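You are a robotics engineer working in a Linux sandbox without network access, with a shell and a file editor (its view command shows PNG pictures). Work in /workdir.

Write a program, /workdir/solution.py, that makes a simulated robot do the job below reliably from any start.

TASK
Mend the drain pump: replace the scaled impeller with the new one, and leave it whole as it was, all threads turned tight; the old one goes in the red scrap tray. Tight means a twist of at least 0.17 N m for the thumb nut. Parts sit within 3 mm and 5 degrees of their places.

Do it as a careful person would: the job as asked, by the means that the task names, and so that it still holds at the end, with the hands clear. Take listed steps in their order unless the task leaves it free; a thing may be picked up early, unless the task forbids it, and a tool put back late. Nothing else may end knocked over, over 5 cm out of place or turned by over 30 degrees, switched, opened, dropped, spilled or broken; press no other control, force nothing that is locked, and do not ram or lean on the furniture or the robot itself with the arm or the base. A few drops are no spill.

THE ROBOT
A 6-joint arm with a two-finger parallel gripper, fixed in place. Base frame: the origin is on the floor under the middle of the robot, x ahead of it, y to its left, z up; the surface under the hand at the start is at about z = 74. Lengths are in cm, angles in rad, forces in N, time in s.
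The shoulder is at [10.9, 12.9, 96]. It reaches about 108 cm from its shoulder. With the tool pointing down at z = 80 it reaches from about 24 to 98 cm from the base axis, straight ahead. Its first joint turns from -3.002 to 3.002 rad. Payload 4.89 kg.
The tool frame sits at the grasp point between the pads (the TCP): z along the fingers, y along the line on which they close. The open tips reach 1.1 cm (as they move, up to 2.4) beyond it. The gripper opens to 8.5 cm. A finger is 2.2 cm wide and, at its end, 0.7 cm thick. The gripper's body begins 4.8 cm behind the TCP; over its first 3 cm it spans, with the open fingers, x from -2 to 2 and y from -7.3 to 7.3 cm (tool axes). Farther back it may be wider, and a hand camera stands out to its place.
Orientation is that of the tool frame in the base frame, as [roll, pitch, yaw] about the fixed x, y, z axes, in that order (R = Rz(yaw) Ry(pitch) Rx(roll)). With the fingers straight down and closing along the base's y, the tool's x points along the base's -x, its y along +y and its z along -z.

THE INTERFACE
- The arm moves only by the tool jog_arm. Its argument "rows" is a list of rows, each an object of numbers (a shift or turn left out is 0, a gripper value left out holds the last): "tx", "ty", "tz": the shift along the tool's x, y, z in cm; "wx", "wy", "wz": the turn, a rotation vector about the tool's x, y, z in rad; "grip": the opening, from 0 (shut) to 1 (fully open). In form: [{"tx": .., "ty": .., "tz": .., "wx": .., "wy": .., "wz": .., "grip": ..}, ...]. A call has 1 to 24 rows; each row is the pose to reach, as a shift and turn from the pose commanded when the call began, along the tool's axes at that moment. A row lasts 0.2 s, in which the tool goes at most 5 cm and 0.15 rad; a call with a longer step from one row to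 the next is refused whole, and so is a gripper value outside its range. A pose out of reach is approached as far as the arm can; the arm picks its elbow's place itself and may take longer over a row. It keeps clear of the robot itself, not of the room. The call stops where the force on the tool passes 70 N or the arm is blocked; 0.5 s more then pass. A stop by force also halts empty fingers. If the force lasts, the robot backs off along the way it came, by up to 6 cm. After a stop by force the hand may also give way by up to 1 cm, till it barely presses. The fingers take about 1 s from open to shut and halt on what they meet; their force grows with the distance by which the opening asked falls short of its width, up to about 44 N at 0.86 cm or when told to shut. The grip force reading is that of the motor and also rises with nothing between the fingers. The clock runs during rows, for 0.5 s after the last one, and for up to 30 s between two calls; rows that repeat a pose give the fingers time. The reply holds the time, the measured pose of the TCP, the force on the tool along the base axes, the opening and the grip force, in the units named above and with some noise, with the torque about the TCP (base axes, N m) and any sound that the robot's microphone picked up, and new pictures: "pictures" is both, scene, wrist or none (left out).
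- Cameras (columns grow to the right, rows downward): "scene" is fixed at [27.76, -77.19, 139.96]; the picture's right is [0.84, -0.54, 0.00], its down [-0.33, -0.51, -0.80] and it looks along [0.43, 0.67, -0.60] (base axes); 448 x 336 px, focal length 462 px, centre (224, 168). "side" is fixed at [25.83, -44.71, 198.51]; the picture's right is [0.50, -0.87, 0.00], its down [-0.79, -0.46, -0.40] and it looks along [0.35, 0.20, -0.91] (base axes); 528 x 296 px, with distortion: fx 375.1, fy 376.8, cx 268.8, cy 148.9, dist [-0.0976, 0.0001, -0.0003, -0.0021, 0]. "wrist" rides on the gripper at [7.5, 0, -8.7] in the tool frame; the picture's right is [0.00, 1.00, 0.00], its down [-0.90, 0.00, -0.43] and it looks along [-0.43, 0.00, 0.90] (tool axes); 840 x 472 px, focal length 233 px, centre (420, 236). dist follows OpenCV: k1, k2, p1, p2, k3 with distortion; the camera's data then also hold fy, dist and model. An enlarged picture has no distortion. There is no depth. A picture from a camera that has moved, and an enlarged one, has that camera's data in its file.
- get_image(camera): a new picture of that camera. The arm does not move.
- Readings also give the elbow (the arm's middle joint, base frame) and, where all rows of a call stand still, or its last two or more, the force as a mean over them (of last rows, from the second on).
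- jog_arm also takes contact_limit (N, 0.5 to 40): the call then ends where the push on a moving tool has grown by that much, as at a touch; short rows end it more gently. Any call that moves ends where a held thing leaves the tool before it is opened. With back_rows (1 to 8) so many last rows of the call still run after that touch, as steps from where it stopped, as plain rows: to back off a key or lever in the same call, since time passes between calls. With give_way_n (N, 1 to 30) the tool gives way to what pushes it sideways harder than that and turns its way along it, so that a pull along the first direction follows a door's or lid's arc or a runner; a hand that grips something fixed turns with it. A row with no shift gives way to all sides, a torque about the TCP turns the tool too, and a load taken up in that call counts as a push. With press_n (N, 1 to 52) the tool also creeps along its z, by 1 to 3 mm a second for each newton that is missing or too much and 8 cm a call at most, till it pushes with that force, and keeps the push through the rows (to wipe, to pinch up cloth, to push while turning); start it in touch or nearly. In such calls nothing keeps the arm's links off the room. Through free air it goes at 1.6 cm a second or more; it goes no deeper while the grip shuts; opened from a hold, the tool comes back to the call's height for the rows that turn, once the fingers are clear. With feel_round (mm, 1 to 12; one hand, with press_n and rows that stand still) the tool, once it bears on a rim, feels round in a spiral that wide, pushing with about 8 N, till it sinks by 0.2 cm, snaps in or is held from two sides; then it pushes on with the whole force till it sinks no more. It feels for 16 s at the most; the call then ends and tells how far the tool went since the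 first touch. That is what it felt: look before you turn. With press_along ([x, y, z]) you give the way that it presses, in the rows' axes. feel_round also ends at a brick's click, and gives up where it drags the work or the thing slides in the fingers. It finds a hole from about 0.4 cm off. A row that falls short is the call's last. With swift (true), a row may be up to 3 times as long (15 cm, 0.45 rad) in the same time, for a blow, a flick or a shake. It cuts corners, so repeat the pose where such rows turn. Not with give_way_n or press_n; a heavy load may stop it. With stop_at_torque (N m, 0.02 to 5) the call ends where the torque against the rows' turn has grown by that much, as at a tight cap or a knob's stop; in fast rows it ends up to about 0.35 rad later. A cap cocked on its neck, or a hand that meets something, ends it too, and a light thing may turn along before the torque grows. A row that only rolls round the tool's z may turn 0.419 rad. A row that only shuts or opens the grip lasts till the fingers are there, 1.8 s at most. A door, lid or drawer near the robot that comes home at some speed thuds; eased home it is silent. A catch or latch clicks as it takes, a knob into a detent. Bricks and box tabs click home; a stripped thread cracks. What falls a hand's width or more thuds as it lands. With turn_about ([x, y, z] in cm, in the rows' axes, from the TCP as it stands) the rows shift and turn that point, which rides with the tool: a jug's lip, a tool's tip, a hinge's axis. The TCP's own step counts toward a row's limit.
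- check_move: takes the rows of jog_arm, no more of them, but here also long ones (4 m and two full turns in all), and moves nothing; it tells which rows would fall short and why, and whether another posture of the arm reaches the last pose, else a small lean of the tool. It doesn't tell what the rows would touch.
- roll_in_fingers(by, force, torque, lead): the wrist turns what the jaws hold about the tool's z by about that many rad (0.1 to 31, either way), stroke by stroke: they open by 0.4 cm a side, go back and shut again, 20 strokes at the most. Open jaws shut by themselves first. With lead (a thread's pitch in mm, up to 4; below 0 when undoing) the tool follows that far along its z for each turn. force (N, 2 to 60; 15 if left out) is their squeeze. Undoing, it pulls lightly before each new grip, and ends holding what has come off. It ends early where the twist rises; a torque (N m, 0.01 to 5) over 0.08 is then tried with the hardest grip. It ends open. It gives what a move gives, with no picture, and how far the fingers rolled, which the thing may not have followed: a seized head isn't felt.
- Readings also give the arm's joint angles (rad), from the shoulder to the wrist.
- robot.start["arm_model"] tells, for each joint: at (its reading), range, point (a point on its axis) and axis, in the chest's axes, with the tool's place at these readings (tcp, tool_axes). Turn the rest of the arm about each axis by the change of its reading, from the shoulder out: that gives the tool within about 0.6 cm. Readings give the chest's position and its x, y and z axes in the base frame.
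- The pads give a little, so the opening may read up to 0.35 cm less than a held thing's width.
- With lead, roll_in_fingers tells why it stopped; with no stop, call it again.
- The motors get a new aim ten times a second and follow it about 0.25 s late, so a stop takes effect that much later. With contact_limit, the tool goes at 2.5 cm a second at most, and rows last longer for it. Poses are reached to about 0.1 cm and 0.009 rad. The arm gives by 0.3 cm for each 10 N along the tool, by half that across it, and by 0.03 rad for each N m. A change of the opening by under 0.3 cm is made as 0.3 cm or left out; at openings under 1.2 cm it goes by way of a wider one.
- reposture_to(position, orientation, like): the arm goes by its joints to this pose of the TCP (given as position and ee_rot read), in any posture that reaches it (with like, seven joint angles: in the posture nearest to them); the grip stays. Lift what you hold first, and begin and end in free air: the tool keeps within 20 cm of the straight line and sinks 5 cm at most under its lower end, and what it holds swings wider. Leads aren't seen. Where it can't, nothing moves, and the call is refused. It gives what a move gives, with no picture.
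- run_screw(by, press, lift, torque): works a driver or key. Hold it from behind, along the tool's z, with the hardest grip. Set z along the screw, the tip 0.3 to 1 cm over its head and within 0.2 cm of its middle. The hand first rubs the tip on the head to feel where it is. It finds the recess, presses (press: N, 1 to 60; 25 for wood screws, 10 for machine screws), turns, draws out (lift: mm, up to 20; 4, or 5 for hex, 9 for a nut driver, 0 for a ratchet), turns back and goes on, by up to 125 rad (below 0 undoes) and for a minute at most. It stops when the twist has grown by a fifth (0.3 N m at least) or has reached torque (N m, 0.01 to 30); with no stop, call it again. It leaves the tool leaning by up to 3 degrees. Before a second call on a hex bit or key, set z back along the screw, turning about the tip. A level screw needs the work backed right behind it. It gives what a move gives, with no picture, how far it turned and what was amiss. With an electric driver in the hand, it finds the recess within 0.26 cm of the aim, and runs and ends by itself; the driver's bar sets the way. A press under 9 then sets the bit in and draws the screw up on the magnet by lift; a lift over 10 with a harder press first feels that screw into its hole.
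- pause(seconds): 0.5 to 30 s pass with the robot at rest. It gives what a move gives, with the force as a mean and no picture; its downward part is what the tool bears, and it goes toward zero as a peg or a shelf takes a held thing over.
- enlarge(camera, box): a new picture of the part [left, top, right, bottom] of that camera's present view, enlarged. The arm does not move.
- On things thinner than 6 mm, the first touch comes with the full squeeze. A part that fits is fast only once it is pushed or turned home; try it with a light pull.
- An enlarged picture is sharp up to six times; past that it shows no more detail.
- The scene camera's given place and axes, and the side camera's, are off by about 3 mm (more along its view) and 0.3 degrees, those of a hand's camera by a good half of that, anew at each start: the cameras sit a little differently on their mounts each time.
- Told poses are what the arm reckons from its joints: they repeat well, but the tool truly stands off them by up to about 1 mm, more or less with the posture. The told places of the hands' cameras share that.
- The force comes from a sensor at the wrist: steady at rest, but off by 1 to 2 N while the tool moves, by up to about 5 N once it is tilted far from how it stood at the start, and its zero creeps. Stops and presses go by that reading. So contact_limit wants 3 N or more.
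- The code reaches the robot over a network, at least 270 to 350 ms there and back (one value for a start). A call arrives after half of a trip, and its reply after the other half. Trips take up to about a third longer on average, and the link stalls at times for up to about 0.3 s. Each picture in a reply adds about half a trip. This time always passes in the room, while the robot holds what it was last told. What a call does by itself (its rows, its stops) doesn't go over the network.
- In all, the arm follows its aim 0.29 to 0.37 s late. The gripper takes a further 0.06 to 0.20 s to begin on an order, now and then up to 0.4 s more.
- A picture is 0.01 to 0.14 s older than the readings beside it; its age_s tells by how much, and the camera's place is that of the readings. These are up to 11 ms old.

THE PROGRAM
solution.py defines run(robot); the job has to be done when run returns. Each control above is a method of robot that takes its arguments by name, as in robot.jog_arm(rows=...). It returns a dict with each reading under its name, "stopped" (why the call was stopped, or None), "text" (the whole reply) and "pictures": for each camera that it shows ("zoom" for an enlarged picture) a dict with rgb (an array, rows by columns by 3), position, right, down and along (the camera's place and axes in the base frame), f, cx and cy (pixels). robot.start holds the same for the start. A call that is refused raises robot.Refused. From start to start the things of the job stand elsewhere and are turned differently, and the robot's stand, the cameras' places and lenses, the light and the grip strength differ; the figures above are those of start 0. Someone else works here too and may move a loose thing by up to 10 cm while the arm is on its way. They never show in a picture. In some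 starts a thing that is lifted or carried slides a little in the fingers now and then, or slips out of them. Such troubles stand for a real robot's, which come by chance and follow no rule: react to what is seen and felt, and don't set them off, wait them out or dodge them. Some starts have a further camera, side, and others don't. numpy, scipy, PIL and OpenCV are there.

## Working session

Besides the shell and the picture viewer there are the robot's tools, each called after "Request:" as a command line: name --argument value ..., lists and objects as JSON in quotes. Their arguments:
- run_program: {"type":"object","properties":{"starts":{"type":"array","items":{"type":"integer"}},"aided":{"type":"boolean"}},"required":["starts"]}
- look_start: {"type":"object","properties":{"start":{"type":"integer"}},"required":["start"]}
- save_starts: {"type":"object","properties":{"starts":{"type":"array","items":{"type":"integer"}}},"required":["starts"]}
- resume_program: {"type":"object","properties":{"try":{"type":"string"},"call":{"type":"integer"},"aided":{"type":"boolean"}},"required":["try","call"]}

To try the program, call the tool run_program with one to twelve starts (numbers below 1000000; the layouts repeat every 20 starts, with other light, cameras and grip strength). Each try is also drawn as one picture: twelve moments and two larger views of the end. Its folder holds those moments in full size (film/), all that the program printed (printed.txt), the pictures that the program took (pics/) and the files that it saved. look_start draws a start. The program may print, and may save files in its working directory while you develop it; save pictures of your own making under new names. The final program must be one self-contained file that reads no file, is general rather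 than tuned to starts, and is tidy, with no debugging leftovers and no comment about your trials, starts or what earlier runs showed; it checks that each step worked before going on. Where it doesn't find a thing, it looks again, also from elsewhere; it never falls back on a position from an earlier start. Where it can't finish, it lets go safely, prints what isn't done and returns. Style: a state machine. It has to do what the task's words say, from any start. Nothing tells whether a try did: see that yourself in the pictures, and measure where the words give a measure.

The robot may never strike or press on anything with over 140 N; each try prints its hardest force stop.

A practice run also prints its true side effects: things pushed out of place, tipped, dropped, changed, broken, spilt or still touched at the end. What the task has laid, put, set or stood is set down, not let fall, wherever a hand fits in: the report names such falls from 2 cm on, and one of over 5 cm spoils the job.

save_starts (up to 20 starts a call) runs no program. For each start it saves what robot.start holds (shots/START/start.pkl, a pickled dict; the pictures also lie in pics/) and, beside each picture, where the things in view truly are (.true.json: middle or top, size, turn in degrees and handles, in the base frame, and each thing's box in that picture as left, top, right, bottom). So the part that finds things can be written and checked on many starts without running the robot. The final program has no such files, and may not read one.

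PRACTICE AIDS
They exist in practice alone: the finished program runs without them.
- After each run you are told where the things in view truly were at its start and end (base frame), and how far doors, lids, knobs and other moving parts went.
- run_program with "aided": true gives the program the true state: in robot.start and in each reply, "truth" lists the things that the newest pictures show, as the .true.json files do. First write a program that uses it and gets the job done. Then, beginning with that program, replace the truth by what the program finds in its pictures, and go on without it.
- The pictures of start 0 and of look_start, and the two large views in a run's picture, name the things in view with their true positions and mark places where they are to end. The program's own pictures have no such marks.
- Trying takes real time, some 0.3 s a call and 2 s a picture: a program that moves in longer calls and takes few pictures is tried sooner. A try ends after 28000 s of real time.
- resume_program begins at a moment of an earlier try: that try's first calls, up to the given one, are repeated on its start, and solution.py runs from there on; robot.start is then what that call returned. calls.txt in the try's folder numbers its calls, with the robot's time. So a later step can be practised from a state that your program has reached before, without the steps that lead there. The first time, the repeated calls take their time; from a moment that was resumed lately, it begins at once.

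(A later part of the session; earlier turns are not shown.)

Request:
run_program --starts '[0,7,11,17]' --aided true

```text
start 0: the program ran to its end; ended at 531 s after 284 calls; force stops 3, the hardest at 121 N; side effects: none; picture: runs/017_start0/film.png
truly, at the start (base frame, cm): new impeller middle [74.8, -41.8, 75.2], turned 56.0 degrees; pump housing middle [66.1, -29.0, 83.0], turned -90.0 degrees; thumb nut middle [67.3, -23.8, 82.8], turned -90.0 degrees; thumb nut middle [67.3, -34.2, 82.8], turned -90.0 degrees; scrap tray top [68.3, -12.0, 74.4], turned -90.0 degrees; red scrap tray middle [68.3, -12.0, 75.5], turned -90.0 degrees; drain pump leaflet middle [93.9, -22.0, 87.3], turned -96.0 degrees
truly, at the end (base frame, cm): new impeller middle [74.8, -41.8, 75.2], turned 56.0 degrees; pump housing middle [66.2, -29.1, 83.0], turned -90.0 degrees; thumb nut middle [62.6, -22.4, 77.4], turned 88.0 degrees; thumb nut middle [55.4, -38.0, 76.2], turned 24.0 degrees; scrap tray top [68.3, -12.0, 74.4], turned -90.0 degrees; drain pump leaflet middle [97.9, -22.0, 87.3], turned -96.0 degrees; red scrap tray middle [68.3, -12.0, 75.5], turned -90.0 degrees; brass hose union middle [81.0, -59.2, 77.2], turned 90.0 degrees
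take off the left thumb nut: the move was stopped: stopped in row 9: the held thing left the tool; the commanded pose is now the measured one
take off the left thumb nut: the move was stopped: stopped in row 8: the force on the tool passed its limit at 121 N (the readings are from after the stop); the commanded pose is now the measured one
take off the left thumb nut: the move was stopped: stopped in row 8: the force on the tool passed its limit at 80 N (the readings are from after the stop); the commanded pose is now the measured one
take off the left thumb nut: the thumb nut is not in sight
take off the left thumb nut: the move was stopped: stopped in row 3: the force on the tool passed its limit at 80 N (the readings are from after the stop); the commanded pose is now the measured one
take off the left thumb nut: the thumb nut is not in sight
Not done: take off the left thumb nut; lift off the housing; put the scaled impeller in the scrap tray; fit the new impeller; put the housing back; screw on the right thumb nut; screw on the left thumb nut; tighten the left thumb nut; tighten the right thumb nut; check the work.
real 409

start 7: the program ran to its end; ended at 773 s after 374 calls; force stops 1, the hardest at 70 N; side effects: none; picture: runs/017_start7/film.png
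truly, at the start (base frame, cm): new impeller middle [53.3, -40.7, 75.2], turned -148.0 degrees; pump housing middle [46.0, -61.1, 83.0], turned -180.0 degrees; thumb nut middle [51.2, -62.3, 82.8], turned -180.0 degrees; thumb nut middle [40.8, -62.3, 82.8], turned -180.0 degrees; scrap tray top [63.0, -63.3, 74.4], turned 180.0 degrees; steel plunger middle [9.2, -58.3, 76.1], turned 0.0 degrees; steel plunger middle [9.2, -63.3, 76.1], turned 0.0 degrees; steel plunger middle [9.2, -68.3, 76.1], turned 0.0 degrees; clamp bar middle [-10.0, -77.1, 75.6], turned 180.0 degrees; bar rest middle [-10.0, -77.1, 74.7], turned 180.0 degrees; grey seal tray middle [12.8, -65.8, 74.7], turned 180.0 degrees; rubber diaphragm middle [15.8, -56.3, 75.1], turned 0.0 degrees; rubber diaphragm middle [15.8, -60.9, 75.1], turned 0.0 degrees; mesh strainer middle [9.2, -75.3, 75.4], turned 0.0 degrees; rubber diaphragm middle [15.8, -65.5, 75.1], turned 0.0 degrees; flow limiter middle [15.8, -70.8, 75.6], turned 0.0 degrees
truly, at the end (base frame, cm): new impeller middle [46.0, -62.3, 81.5], turned 179.0 degrees; pump housing middle [46.0, -61.1, 83.0], turned 180.0 degrees; thumb nut middle [51.2, -62.3, 82.8], turned -143.0 degrees; thumb nut middle [40.8, -62.3, 82.8], turned -133.0 degrees; scaled impeller middle [62.9, -63.2, 75.6], turned 179.0 degrees; scrap tray top [63.0, -63.3, 74.4], turned 180.0 degrees; drain pump leaflet middle [55.1, -81.1, 87.3], turned 177.0 degrees; red scrap tray middle [63.0, -63.3, 75.5], turned 180.0 degrees
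fit the new impeller: the move was stopped: stopped in row 2: the force on the tool passed its limit at 70 N (the readings are from after the stop); the commanded pose is now the measured one
The pump is mended.
real 661

start 11: the program ran to its end; ended at 304 s after 149 calls; force stops 0; side effects: none; picture: runs/017_start11/film.png
truly, at the start (base frame, cm): new impeller middle [80.3, 23.5, 75.2], turned 9.0 degrees; pump housing middle [74.3, 12.1, 83.0], turned -45.0 degrees; thumb nut middle [71.5, 16.6, 82.8], turned -45.0 degrees; thumb nut middle [78.8, 9.3, 82.8], turned -45.0 degrees; scaled impeller middle [75.2, 12.9, 81.5], turned -45.0 degrees; scrap tray top [63.9, 25.7, 74.4], turned -45.0 degrees; red scrap tray middle [63.9, 25.7, 75.5], turned -45.0 degrees
truly, at the end (base frame, cm): new impeller middle [80.3, 23.5, 75.2], turned 9.0 degrees; pump housing middle [68.7, 2.6, 77.0], turned -36.0 degrees; thumb nut middle [60.4, 10.9, 76.2], turned 71.0 degrees; thumb nut middle [73.1, -2.0, 76.2], turned 77.0 degrees; scaled impeller middle [75.2, 12.9, 81.5], turned -45.0 degrees; scrap tray top [63.9, 25.7, 74.4], turned -45.0 degrees; red scrap tray middle [63.9, 25.7, 75.5], turned -45.0 degrees; drain pump leaflet middle [86.3, 39.0, 87.3], turned -46.0 degrees; rubber diaphragm middle [92.3, -12.7, 75.1], turned 135.0 degrees; rubber diaphragm middle [95.5, -9.4, 75.1], turned 135.0 degrees; rubber diaphragm middle [98.8, -6.2, 75.1], turned 135.0 degrees; flow limiter middle [102.5, -2.4, 75.6], turned 135.0 degrees; brass hose union middle [106.2, 1.3, 77.2], turned 135.0 degrees
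lift off the housing: the move was stopped: stopped in row 7: the held thing left the tool; the commanded pose is now the measured one
lift off the housing: there is no bare place on the bench
lift off the housing: there is no bare place on the bench
lift off the housing: there is no bare place on the bench
lift off the housing: there is no bare place on the bench
lift off the housing: there is no bare place on the bench
Not done: lift off the housing; put the scaled impeller in the scrap tray; fit the new impeller; put the housing back; screw on the right thumb nut; screw on the left thumb nut; tighten the left thumb nut; tighten the right thumb nut; check the work.
real 241

start 17: the program ran to its end; ended at 777 s after 396 calls; force stops 0; side effects: none; picture: runs/017_start17/film.png
truly, at the start (base frame, cm): new impeller middle [44.1, -27.1, 75.2], turned -94.0 degrees; pump housing middle [56.1, -29.0, 83.0], turned -90.0 degrees; thumb nut middle [57.3, -23.8, 82.8], turned -90.0 degrees; thumb nut middle [57.3, -34.2, 82.8], turned -90.0 degrees; scrap tray top [58.3, -12.0, 74.4], turned -90.0 degrees; rubber diaphragm middle [51.3, -59.2, 75.1], turned 90.0 degrees; rubber diaphragm middle [55.9, -59.2, 75.1], turned 90.0 degrees; rubber diaphragm middle [60.5, -59.2, 75.1], turned 90.0 degrees; steel plunger middle [53.3, -65.8, 76.1], turned 90.0 degrees; flow limiter middle [65.8, -59.2, 75.6], turned 90.0 degrees; steel plunger middle [58.3, -65.8, 76.1], turned 90.0 degrees; grey seal tray middle [60.8, -62.2, 74.7], turned -90.0 degrees; steel plunger middle [63.3, -65.8, 76.1], turned 90.0 degrees; brass hose union middle [71.0, -59.2, 77.2], turned 90.0 degrees; drain pump leaflet middle [79.7, -26.0, 87.3], turned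 -75.0 degrees; red scrap tray middle [58.3, -12.0, 75.5], turned -90.0 degrees
truly, at the end (base frame, cm): new impeller middle [57.3, -29.0, 81.5], turned -91.0 degrees; pump housing middle [56.1, -29.0, 83.0], turned -90.0 degrees; thumb nut middle [57.3, -23.8, 82.8], turned 10.0 degrees; thumb nut middle [57.3, -34.2, 82.8], turned 20.0 degrees; scaled impeller middle [58.2, -11.9, 75.6], turned -91.0 degrees; scrap tray top [58.3, -12.0, 74.4], turned -90.0 degrees; red scrap tray middle [58.3, -12.0, 75.5], turned -90.0 degrees; drain pump leaflet middle [79.7, -26.0, 87.3], turned -75.0 degrees
lift off the housing: there is no bare place on the bench
lift off the housing: there is no bare place on the bench
lift off the housing: there is no bare place on the bench
lift off the housing: there is no bare place on the bench
The pump is mended.
real 672
```

```bash
cd /workdir; grep -v '^ *[0-9.]*   #' runs/017_start0/log.txt | cut -c1-230 | head -40; grep -B7 -A3 -m1 'left the tool' runs/017_start0/log.txt | cut -c1-160; grep -B5 -A3 -m1 'left the tool' runs/017_start11/log.txt | cut -c1-160
```

```text
   0.0 > find_pump []
  19.6 = measure_pump #15 True q=0.76 pump=[ 67.3  -29.06  80.  ] 0.1 mount=[-0.08  0.14  0.03] err=[ 0.   -0.07  0.03] dyaw=0.1 tilt=0.0/0
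  19.6 > remove_nut [-1]
  28.6 = free_place #19 thumb nut [-12.  -9.  -6.]
  31.0 = height_on #21 thumb nut h=-0.03 q=0.84 err=[ 0.01 -0.07 -0.03] dyaw=0.0 tilt=0.0/0 [-90.0, -90.0]
 131.9 = look_in_hand #57 thumb nut q=0.91 foot=[-0.03 -0.05  5.65] err=[-0.05 -0.07  0.02] dyaw=0.0 tilt=0.9/1
 141.4 ! #63 jog_ 11 {'contact_limit': 4} p=[55.33, -38.02, 79.68] q6=-0.873 F=[0.9, 0.0, 0.8] Tz=0.01 o=2.48 stopped in row 9: the force on the tool changed by as much as was asked; the commanded pose now lies on the row's line, 
 141.4 = lower #63 [ 55.34 -38.07  74.03]
 144.9 > remove_nut [1]
 148.5 = free_place #68 thumb nut [-12.   9.  -6.]
 150.7 = height_on #70 thumb nut h=-0.0 q=0.9 err=[-0.   -0.07 -0.  ] dyaw=0.0 tilt=0.0/0 [-90.0, 24.0]
 247.7 ! #105 jog_ 20  p=[60.75, -21.84, 89.5] q6=-1.531 F=[0.7, -0.1, 0.4] Tz=0.0 o=0.0 stopped in row 9: the held thing left the tool; the commanded pose is now the measured one
 247.7 X remove_nut: the move was stopped: stopped in row 9: the held thing left the tool; the commanded pose is now the measured one q=0.9 s=[0.66, 0.63, 0.63]
 247.7 > let_go []
 251.3 > remove_nut [1]
 255.2 = free_place #110 thumb nut [-12.   9.  -6.]
 257.5 = height_on #112 thumb nut h=None q=0.21 err=[-1.86  0.54  8.9 ] dyaw=0.0 tilt=0.4/0 [88.0, 24.0]
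 257.5 > fetch ['thumb nut']
 260.9 = recognise #115 thumb nut False q=0.31 s=[0.22, -1.0] 
 268.0 = recognise #120 thumb nut False q=0.4 s=[0.51, -1.0] 
 272.2 = recognise #123 thumb nut False q=0.24 s=[0.29, -0.05] 
 280.9 = recognise #128 thumb nut False q=0.4 s=[0.52, 0.08] 
 286.0 ! #130 jog_ 14  p=[75.41, -58.4, 89.96] q6=-0.85 F=[-0.4, -0.1, 0.3] Tz=0.0 o=5.0 out of reach, approached as far as the arm can: row 10 (row 10: joint 3 at its end (1 is at the shoulder); short by 0.5 cm and 0.0 rad)
 286.0 = recognise #131 thumb nut False q=0.22 s=[0.52, -1.0] 
 287.9 ! #132 jog_ 4  p=[75.34, -58.34, 91.12] q6=-0.85 F=[-0.3, 0.3, 0.0] Tz=0.01 o=5.0 out of reach, approached as far as the arm can: row 1 (row 1: joint 3 at its end (1 is at the shoulder); short by 2.8 cm and 0.0 rad)
 294.0 = recognise #136 thumb nut False q=0.34 s=[0.54, -1.0] 
 303.6 ! #140 jog_ 8  p=[62.96, -22.45, 77.0] q6=-0.564 F=[-1.9, 0.1, -1.8] Tz=0.01 o=5.03 stops so far: 1, the hardest at 121 N | stopped in row 8: the force on the tool passed its limit at 121 N (the readings are from after the 
 303.6 X recognise: the move was stopped: stopped in row 8: the force on the tool passed its limit at 121 N (the readings are from after the stop); the commanded pose is now the measured one q=0.34 s=[0.6, 0.55, 0.33]
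 303.6 X fetch: the move was stopped: stopped in row 8: the force on the tool passed its limit at 121 N (the readings are from after the stop); the commanded pose is now the measured one q=0.34 s=[0.6, 0.55, 0.33]
 303.6 X remove_nut: the move was stopped: stopped in row 8: the force on the tool passed its limit at 121 N (the readings are from after the stop); the commanded pose is now the measured one q=0.34 s=[0.6, 0.55, 0.33]
 303.6 > let_go []
 305.2 ! #141 jog_ 1  p=[63.31, -22.55, 79.84] q6=-0.552 F=[-1.87, 2.15, 1.16] Tz=-0.09 o=6.29 stops so far: 1, the hardest at 121 N
 307.0 ! #142 jog_ 4  p=[63.12, -22.24, 83.35] q6=-0.552 F=[-0.3, 0.6, 0.0] Tz=0.01 o=6.29 stops so far: 1, the hardest at 121 N
 307.0 > remove_nut [1]
 309.0 ! #143 jog_ 5  p=[63.17, -22.25, 100.05] q6=-0.552 F=[-0.7, 0.7, 0.1] Tz=0.01 o=6.29 stops so far: 1, the hardest at 121 N
 310.4 ! #144 jog_ 2  p=[61.33, -29.13, 100.04] q6=-0.709 F=[0.0, 1.0, 0.5] Tz=0.0 o=8.53 stops so far: 1, the hardest at 121 N
 310.4 = free_place #145 thumb nut [-12.   9.  -6.]
 312.7 ! #146 jog_ 3  p=[67.3, -23.78, 91.23] q6=-0.581 F=[-0.2, 0.1, 1.1] Tz=0.02 o=5.03 stops so far: 1, the hardest at 121 N
 312.7 = height_on #147 thumb nut h=None q=0.12 err=[-1.86  0.54  8.9 ] dyaw=0.0 tilt=0.4/0 [88.0, 24.0]
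 312.7 > fetch ['thumb nut']
 230.7   #98 jog_ 3  p=[67.3, -23.81, 86.74] q6=-2.597 F=[0.4, 3.7, 0.7] Tz=0.03 o=2.48 
 234.8   #99 jog_ 14  p=[67.32, -23.87, 86.75] q6=2.602 F=[0.1, 0.6, 0.4] Tz=0.01 o=3.47 
 239.2   #100 jog_ 15  p=[67.3, -23.84, 86.77] q6=-2.594 F=[0.4, 0.8, 0.3] Tz=0.01 o=2.48 
 240.8   #101 jog_ 3  p=[67.3, -23.84, 86.77] q6=-2.594 F=[0.28, 0.77, 0.41] Tz=0.0 o=2.48 
 242.2   #102 jog_ 2  p=[67.31, -23.85, 87.31] q6=-2.594 F=[0.4, -0.1, -1.0] Tz=0.0 o=2.48 
 243.8   #103 jog_ 3  p=[67.31, -23.85, 87.3] q6=-2.594 F=[0.4, -0.04, -0.76] Tz=-0.01 o=2.48 
 245.1   #104 jog_ 1  p=[67.29, -23.83, 89.42] q6=-2.594 F=[0.0, 0.3, -0.8] Tz=-0.01 o=2.48 
 247.7 ! #105 jog_ 20  p=[60.75, -21.84, 89.5] q6=-1.531 F=[0.7, -0.1, 0.4] Tz=0.0 o=0.0 stopped in row 9: the held thing left the tool; the commanded pose is n
 247.7 X remove_nut: the move was stopped: stopped in row 9: the held thing left the tool; the commanded pose is now the measured one q=0.9 s=[0.66, 0.63, 0.63]
 247.7 > let_go []
 249.5   #106 jog_ 1  p=[60.75, -21.83, 89.5] q6=-1.532 F=[0.6, 0.07, 0.22] Tz=0.01 o=3.67 
 265.8   #120 jog_ 5 {'contact_limit': 8} p=[75.21, 12.92, 86.04] q6=-0.531 F=[0.3, 0.5, 0.6] Tz=0.02 o=4.29 
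 267.0   #121 jog_ 1  p=[75.21, 12.92, 86.04] q6=-0.531 F=[0.47, 0.48, 0.55] Tz=0.03 o=4.29 
 268.6   #122 jog_ 1  p=[75.21, 12.92, 86.04] q6=-0.531 F=[0.53, 0.48, 0.66] Tz=0.02 o=2.99 
 270.6   #123 jog_ 5  p=[75.21, 12.91, 88.55] q6=-0.531 F=[0.1, 0.5, -0.4] Tz=-0.02 o=2.99 
 271.8   #124 jog_ 1  p=[75.23, 12.92, 89.99] q6=-0.531 F=[0.4, 0.7, -0.7] Tz=-0.01 o=2.99 
 273.9 ! #125 jog_ 11  p=[63.97, 1.21, 90.0] q6=-0.737 F=[0.3, 1.1, -0.3] Tz=0.0 o=0.0 heard: thud | stopped in row 7: the held thing left the tool; the command
 273.9 X remove_housing: the move was stopped: stopped in row 7: the held thing left the tool; the commanded pose is now the measured one q=0.73 s=[0.66, 0.62, 
 273.9 > let_go []
 275.7   #126 jog_ 1  p=[63.98, 1.19, 89.98] q6=-0.737 F=[0.33, 0.91, -0.07] Tz=0.0 o=4.21 
```

View /workdir/runs/017_start0/film.png

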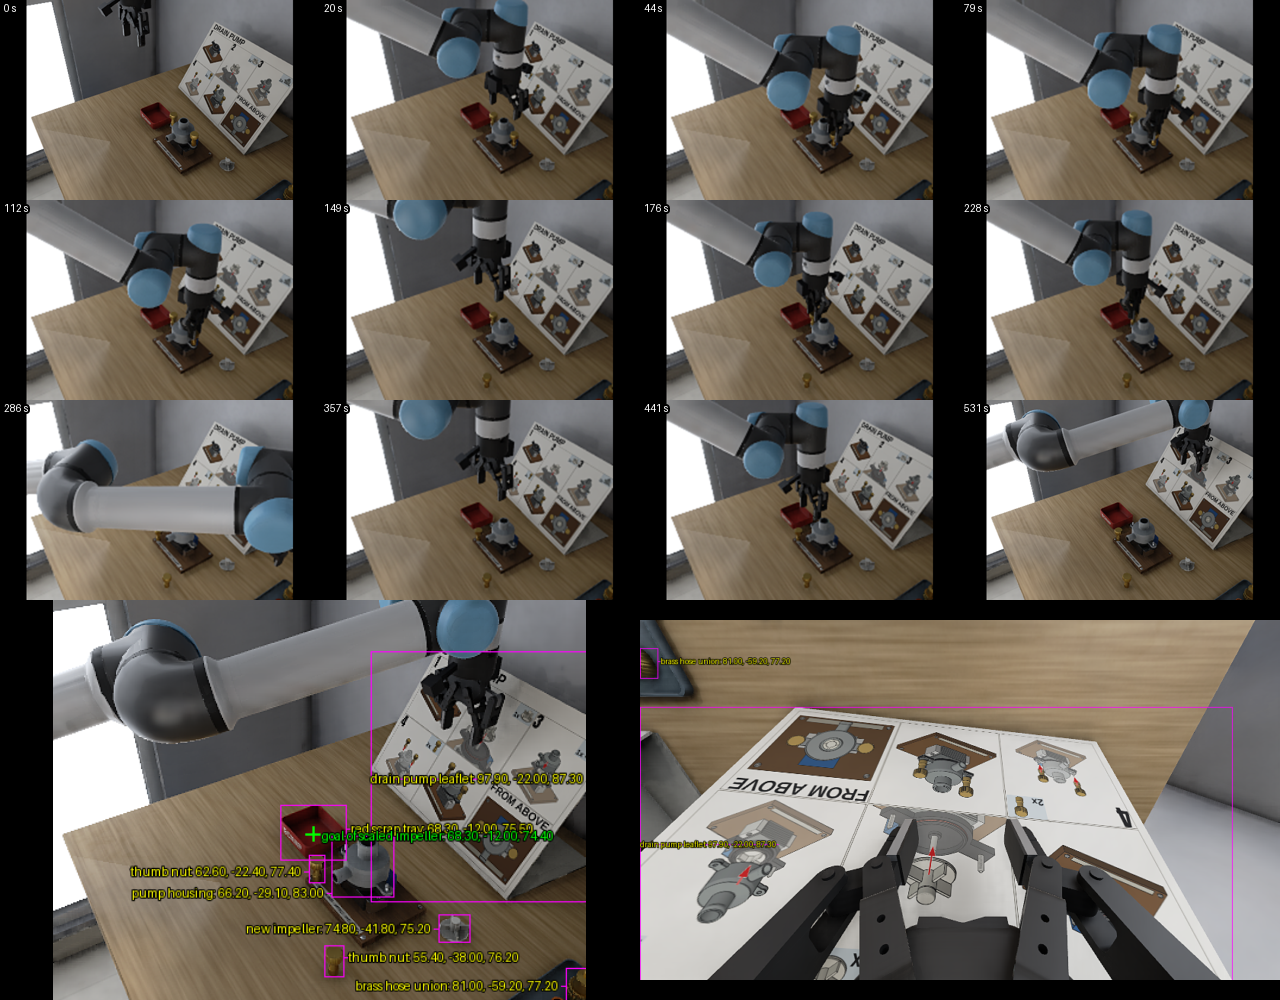

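```bash
cd /workdir && grep -v '^ *[0-9.]*   #' runs/017_start17/log.txt | grep -v 'force on the tool changed' | cut -c1-250 | sed -n '8,70p' | grep -v 'free_place\|let_go\|> remove_h\|X '; echo; grep -A22 '> fit_new' runs/017_start7/log.txt | sed -n '14,24p' | cut -c1-330;  grep 'press_n\|roll 0' runs/017_start7/log.txt | cut -c1-400
```

```text
 138.3 > remove_nut [1]
 144.0 = height_on #67 thumb nut h=-0.04 q=0.84 err=[ 0.06  0.14 -0.04] dyaw=0.0 tilt=0.0/0 [-90.0, 31.0]
 234.3 = look_in_hand #98 thumb nut q=0.89 foot=[-0.11  0.12  5.63] err=[0.08 0.07 0.06] dyaw=0.0 tilt=0.4/0
 243.3 = lower #104 [ 45.36 -19.88  74.01]
 268.1 > fetch ['housing']
 270.2 = recognise #127 housing True q=0.74 s=[0.66, 0.61, 0.53] at=[ 57.4 -28.9  80. ] err=[0.06 0.14 0.03] dyaw=-0.0 tilt=0.0/0
 289.8 = look_in_hand #140 housing q=0.82 foot=[0.06 0.12 6.06] err=[ 0.    0.07 -0.07] dyaw=0.1 tilt=0.3/0
 299.0 = lower #146 [ 38.16 -34.87  73.98]
 302.2 > scrap_old []
 302.2 > fetch ['scaled impeller']
 306.1 = recognise #151 scaled impeller True q=0.75 s=[0.71, 0.56, 0.48] at=[ 57.4 -28.9  80.3] err=[0.07 0.14 0.  ] dyaw=0.7 tilt=0.0/0
 327.7 = locate_tray #167 [ 58.3 -11.9  74.4] [[58.3, -12.0, 74.4]]
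 330.7 = look_in_hand #169 scaled impeller q=0.69 foot=[-0.07  0.05  4.  ] err=[ 0.09  0.07 -0.05] dyaw=0.6 tilt=0.3/1
 339.5 = lower #175 [ 58.28 -11.9   74.36]
 345.8 = locate_tray #180 [ 58.4 -11.9  74.4] [[58.3, -12.0, 74.4]]
 345.8 = in_tray #181 True s=[0.77, 0.7, 0.55]
 345.8 > fit_new []
 345.8 > fetch ['new impeller']
 357.1 = recognise #186 new impeller True q=0.76 s=[0.73, 0.64, 0.57] at=[ 44.2 -26.9  74. ] err=[0.08 0.16 0.  ] dyaw=0.4 tilt=0.0/0
 373.3 = look_in_hand #197 new impeller q=0.72 foot=[0.02 0.08 3.75] err=[0.   0.1  0.14] dyaw=0.7 tilt=1.6/0
 384.1 ! #203 jog_ 4 {'press_n': 25, 'feel_round': 3} p=[57.43, -28.98, 84.15] q6=-0.731 F=[0.02, 0.7, 7.4] Tz=0.01 o=1.4 the tool went since the first touch: [-0.05, -0.02, -1.15] | stopped in row 4: it sank and bears again, or is held from two side
 389.4 = height_on #208 new impeller h=-0.01 q=0.73 err=[ 0.06  0.12 -0.01] dyaw=-0.4 tilt=0.0/1 [-91.0]
 389.4 > fit_housing []
 389.4 > fetch ['housing']
 394.0 = recognise #211 housing True q=0.79 s=[0.79, 0.74, 0.6] at=[ 38.2 -34.8  74. ] err=[0.09 0.08 0.03] dyaw=-0.5 tilt=0.0/0
 414.9 = look_in_hand #225 housing q=0.81 foot=[-0.02  0.04  5.93] err=[0.05 0.13 0.01] dyaw=-0.0 tilt=0.5/0
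 425.6 = lower #231 [ 57.4  -28.9   80.06]
 432.1 = height_on #236 housing h=0.0 q=0.74 err=[0.07 0.11 0.03] dyaw=-0.1 tilt=0.0/0 []
 432.1 > fit_nut [-1]
 432.1 > fetch ['thumb nut']
 435.3 = recognise #238 thumb nut True q=0.89 s=[0.69, -1.0] at=[ 45.4 -37.9  74. ] err=[0.1  0.07 0.  ] dyaw=0.0 tilt=0.0/0
 455.2 = look_in_hand #252 thumb nut q=0.9 foot=[ 0.03 -0.01  5.68] err=[ 0.06  0.17 -0.03] dyaw=0.0 tilt=1.0/1
 464.4 = lower #258 [ 57.4  -34.05  81.08]
 470.5 = height_on #263 thumb nut h=0.49 q=0.88 err=[ 0.06  0.13 -0.01] dyaw=0.0 tilt=0.0/0 [25.0, 31.0]
 565.4 ! #297 jog_ 14 {'stop_at_torque': 0.1} p=[57.36, -34.11, 86.44] q6=-1.36 F=[0.6, -0.4, -0.5] Tz=-0.12 o=2.48 stopped in row 6: the torque grew by the amount asked; the commanded pose is now the measured one
 571.5 = height_on #302 thumb nut h=-0.01 q=0.87 err=[ 0.07  0.14 -0.01] dyaw=0.0 tilt=0.0/0 [25.0, 41.0]
 571.5 > fit_nut [1]
 571.5 > fetch ['thumb nut']
 574.8 = recognise #304 thumb nut True q=0.86 s=[0.7, -1.0] at=[ 45.3 -19.9  74. ] err=[0.01 0.11 0.  ] dyaw=0.0 tilt=0.0/0
 594.5 = look_in_hand #318 thumb nut q=0.6 foot=[ 0.05 -0.04  5.56] err=[-0.    0.06  0.02] dyaw=0.0 tilt=0.6/2
 603.6 = lower #324 [ 57.31 -23.74  81.11]
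 609.9 = height_on #329 thumb nut h=0.46 q=0.85 err=[ 0.06  0.14 -0.04] dyaw=0.0 tilt=0.0/0 [25.0, 41.0]
 700.2 ! #358 jog_ 14 {'stop_at_torque': 0.1} p=[57.36, -23.7, 86.45] q6=-1.292 F=[1.6, -2.0, -0.1] Tz=-0.06 o=2.48 stopped in row 5: the torque grew by the amount asked; the commanded pose is now the measured one
 706.6 = height_on #363 thumb nut h=-0.03 q=0.85 err=[ 0.07  0.15 -0.03] dyaw=0.0 tilt=0.0/0 [25.0, 41.0]

 357.6 ! #173 jog_ 4  p=[52.88, -40.91, 80.52] q6=-0.072 F=[0.1, -0.3, -1.5] Tz=0.02 o=4.25 stops so far: 1, the hardest at 70 N
 357.6 > fit_new []
 357.6 > fetch ['new impeller']
 358.8 ! #174 jog_ 1  p=[52.88, -40.86, 83.79] q6=-0.072 F=[1.0, 0.2, -1.1] Tz=0.02 o=4.25 stops so far: 1, the hardest at 70 N
 360.2 ! #175 jog_ 2  p=[53.53, -40.71, 83.88] q6=0.087 F=[-0.5, 0.0, -0.7] Tz=0.01 o=3.84 stops so far: 1, the hardest at 70 N
 360.2 = recognise #176 new impeller True q=0.77 s=[0.79, 0.71, 0.52] at=[ 53.7 -41.   74. ] err=[-0.03 -0.08  0.  ] dyaw=0.3 tilt=0.0/0
 362.2 ! #177 jog_ 2  p=[53.88, -40.73, 79.76] q6=0.106 F=[0.6, 0.0, 0.2] Tz=0.02 o=2.64 stops so far: 1, the hardest at 70 N
 363.4 ! #178 jog_ 1  p=[53.78, -40.86, 80.11] q6=0.103 F=[1.0, -0.4, -0.8] Tz=0.02 o=2.64 stops so far: 1, the hardest at 70 N
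 364.5 ! #179 jog_ 1  p=[53.71, -40.98, 80.27] q6=0.098 F=[0.0, 0.5, 0.1] Tz=0.02 o=2.64 stops so far: 1, the hardest at 70 N
 365.7 ! #180 jog_ 1  p=[53.61, -40.92, 80.33] q6=0.098 F=[0.7, 0.5, -0.8] Tz=0.0 o=2.64 stops so far: 1, the hardest at 70 N
 367.7 ! #181 jog_ 5 {'contact_limit': 8} p=[53.68, -40.97, 77.87] q6=0.101 F=[0.2, -0.7, 0.4] Tz=0.04 o=2.64 stops so far: 1, the hardest at 70 N
 387.9 ! #193 jog_ 4 {'press_n': 25, 'feel_round': 3} p=[45.98, -62.53, 84.16] q6=0.38 F=[0.56, -0.39, 7.81] Tz=0.04 o=1.4 the tool went since the first touch: [0.01, 0.13, -1.24] | stops so far: 1, the hardest at 70 N | stopped in row 4: it sank and bears again, or is held from two sides; the commanded pose is now the measured one
 729.8 ! #356 roll 0 {'by': 3, 'lead': 0.8, 'force': 30, 'torque': 0.3} p=[51.13, -62.38, 86.23] q6=-1.695 F=[-0.05, -0.09, -0.06] Tz=0.03 o=3.75 stops so far: 1, the hardest at 70 N | fingers rolled: 0.14 | strokes: 2 | stopped: the twist at the wrist rose to the torque asked for
 759.3 ! #365 roll 0 {'by': 3, 'lead': 0.8, 'force': 30, 'torque': 0.3} p=[40.7, -62.34, 86.23] q6=-1.607 F=[0.14, -0.23, 0.27] Tz=0.03 o=3.75 stops so far: 1, the hardest at 70 N | fingers rolled: 0.14 | strokes: 2 | stopped: the twist at the wrist rose to the torque asked for
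```

```bash
cd /workdir; ls; wc -l src/*.py dev/*.py; cat src/a_head.py src/b_hand.py
```

```text
__pycache__
dev
pics
runs
shots
solution.py
src
start0
   66 src/a_head.py
  136 src/b_hand.py
  102 src/c_eye.py
   62 src/d_fit.py
   36 src/d_shapes.py
   32 src/d_sweep.py
   25 src/e_calib.py
   37 src/f_plan.py
  511 src/g_job.py
   86 dev/base.py
   37 dev/collect1.py
   23 dev/collect2.py
   25 dev/lib.py
   12 dev/mont.py
   26 dev/ov.py
   59 dev/shim.py
   32 dev/spec.py
 1307 total
"""Replaces the drain pump's impeller.  Lengths are in cm, angles in rad, forces in N."""
import math

import cv2
import numpy as np
from scipy.optimize import least_squares
from scipy.spatial.transform import Rotation

UP = np.array([0.0, 0.0, 1.0])


# ---------------------------------------------------------------------------- geometry

def wrap(angle, period=2 * math.pi):
    return (angle + period / 2) % period - period / 2


def turn(vector):
    return Rotation.from_rotvec(vector).as_matrix()


def frame(position=(0, 0, 0), axes=None):
    pose = np.eye(4)
    pose[:3, 3] = position
    if axes is not None:
        pose[:3, :3] = axes
    return pose


def upright(x, y, z, yaw=0.0):
    return frame((x, y, z), turn(UP * yaw))


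def downward(x, y, z, yaw=0.0):
    """A tool pose with the fingers straight down; the camera is behind as seen along yaw."""
    return upright(x, y, z, yaw) @ np.diag([-1.0, 1.0, -1.0, 1.0])


def raised(pose, by):
    return frame(UP * by) @ pose


def apply(pose, points):
    return np.asarray(points, float) @ pose[:3, :3].T + pose[:3, 3]


def yaw_of(pose):
    """The heading of a thing or of the tool, taken from its level y axis."""
    return math.atan2(-pose[0, 1], pose[1, 1])


def gap(a, b):
    """The distance of two points as seen from above."""
    return math.hypot(a[0] - b[0], a[1] - b[1])


def angle_of(pose):
    return Rotation.from_matrix(pose[:3, :3]).as_rotvec()


def nudge(step):
    """The pose change for a shift and a rotation vector, given as six numbers."""
    return frame(step[:3], turn(step[3:]))


inverse = np.linalg.inv


# ---------------------------------------------------------------------------- the hand

class Hand:
    """Moves the arm to poses in the base frame, and keeps track of the pose commanded."""

    GIVE = np.array([0.015, 0.015, 0.03])   # cm for each N, along the tool's axes
    ROLL_LIMIT = 2.9
    FULL_OPENING = 8.5

    def __init__(self, robot):
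        self.robot = robot
        self.reply = robot.start
        self.aim = self.pose
        self.zero = np.array(self.reply['contact_force'], float)
        chest = frame(self.reply['chest position'], np.array(self.reply['chest axes'], float).T)
        self.shoulder = apply(chest, self.reply['arm_model']['point'][0])

    @property
    def pose(self):
        return frame(self.reply['position'], Rotation.from_euler('xyz', self.reply['ee_rot']).as_matrix())

    @property
    def position(self):
        return np.array(self.reply['position'], float)

    @property
    def force(self):
        return np.array(self.reply.get('mean force') or self.reply['contact_force'], float) - self.zero

    @property
    def opening(self):
        return self.reply['opening']

    @property
    def wrist(self):
        return self.reply['joint angles'][-1]

    def jog(self, steps, grips=None, **options):
        """One call: each step is a shift and a turn in the tool's axes. Tells why it was stopped."""
        rows = [dict(zip(('tx', 'ty', 'tz', 'wx', 'wy', 'wz'), map(float, step))) for step in steps]
        for row, width in zip(rows, grips or ()):
            if width is not None:
                row['grip'] = min(1.0, width / self.FULL_OPENING)
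        self.reply = self.robot.jog_arm(rows=rows, **options)
        self.aim = self.aim @ nudge(np.asarray(steps[-1], float))
        if self.reply['stopped'] or 'press_n' in options or 'give_way_n' in options:
            self.resync()
        return self.reply['stopped']

    def resync(self):
        """Takes the pose commanded from the pose measured and from what presses on the tool."""
        pose = self.pose
        self.aim = pose @ frame(-self.GIVE * (self.force @ pose[:3, :3]))

    def follow(self, poses, width=None, **options):
        while poses:
            steps = []
            for pose in poses[:24]:
                step = inverse(self.aim) @ pose
                if steps and np.linalg.norm(angle_of(step)) > 2.9:
                    break
                steps.append(np.r_[step[:3, 3], angle_of(step)])
            poses = poses[len(steps):]
            stopped = self.jog(steps, [width] * len(steps), **options)
            if stopped:
                return stopped
        return None

    def wrist_at(self, goal):
        """The wrist's angle at goal, between -pi and pi."""
        bearings = [math.atan2(*(pose[:3, 3] - self.shoulder)[1::-1]) for pose in (self.aim, goal)]
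        return wrap(self.wrist + bearings[1] - bearings[0] + yaw_of(self.aim) - yaw_of(goal))

    def line(self, start, goal, stride):
        """Poses on the straight way to goal; the tool turns the way round that the wrist allows."""
        swing = wrap(yaw_of(goal) - yaw_of(start))
        if abs(swing) > 0.05:
            swing += 2 * math.pi * round((self.wrist - swing - self.wrist_at(goal)) / (2 * math.pi))
        lean = angle_of(inverse(frame(axes=turn(UP * swing)) @ start) @ goal)
        shift = goal[:3, 3] - start[:3, 3]
        count = max(1, math.ceil(np.linalg.norm(shift) / stride),
                    math.ceil((abs(swing) + np.linalg.norm(lean)) / 0.14))
        return [frame(start[:3, 3] + s * shift, turn(UP * s * swing) @ start[:3, :3] @ turn(s * lean))
                for s in np.arange(1, count + 1) / count]

    def move(self, goal, stride=4.0, width=None, **options):
        """Goes to goal in a straight line, by stride cm a row."""
        return self.follow(self.line(self.aim, goal, stride), width, **options)

    def hop(self, goal, height, stride=4.0, width=None):
        """Goes to goal by way of this height at least: straight up, across and straight down."""
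        height = max(height, goal[2, 3])
        start = raised(self.aim, max(0.0, height - self.aim[2, 3]))
        end = raised(goal, height - goal[2, 3])
        if height > self.aim[2, 3] + 0.3:
            stopped = self.follow(self.line(self.aim, start, stride))
            if stopped:
                return stopped
        poses = self.line(self.aim, end, stride)
        if height > goal[2, 3]:
            poses += [end] + self.line(end, goal, min(stride, 2.5))
        return self.follow(poses, width)

    def settle(self, goal, width=None, tolerance=0.03):
        """Goes to goal in free air, and trims the aim till the measured pose is there."""
        for _ in range(4):
            stopped = self.move(goal, width=width)
            if stopped:
                return stopped
            off = inverse(self.aim) @ self.pose
            self.aim = self.aim @ nudge(0.6 * np.r_[off[:3, 3], angle_of(off)])
            if gap(self.position, goal[:3, 3]) < tolerance and np.linalg.norm(angle_of(off)) < 0.005:
                break
        return None

    def roll(self, angle, width=None, advance=0.0, rate=0.41, **options):
        """Sets the opening, if one is given, then advances along the tool's z and rolls about it."""
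        count = max(1, math.ceil(abs(angle) / rate))
        steps = [np.zeros(6)] if width is not None else []
        if advance:
            steps.append((0, 0, advance, 0, 0, 0))
        steps += [(0, 0, advance, 0, 0, angle * (i + 1) / count) for i in range(count)]
        return self.jog(steps, [width], **options)

    def grip(self, width):
        return self.jog([np.zeros(6)], [width])

    def feel(self):
        """The force on the tool, as a mean at rest."""
        self.jog([np.zeros(6)] * 3)
        return self.force

    def tare(self):
        self.zero = self.zero + self.feel()
```

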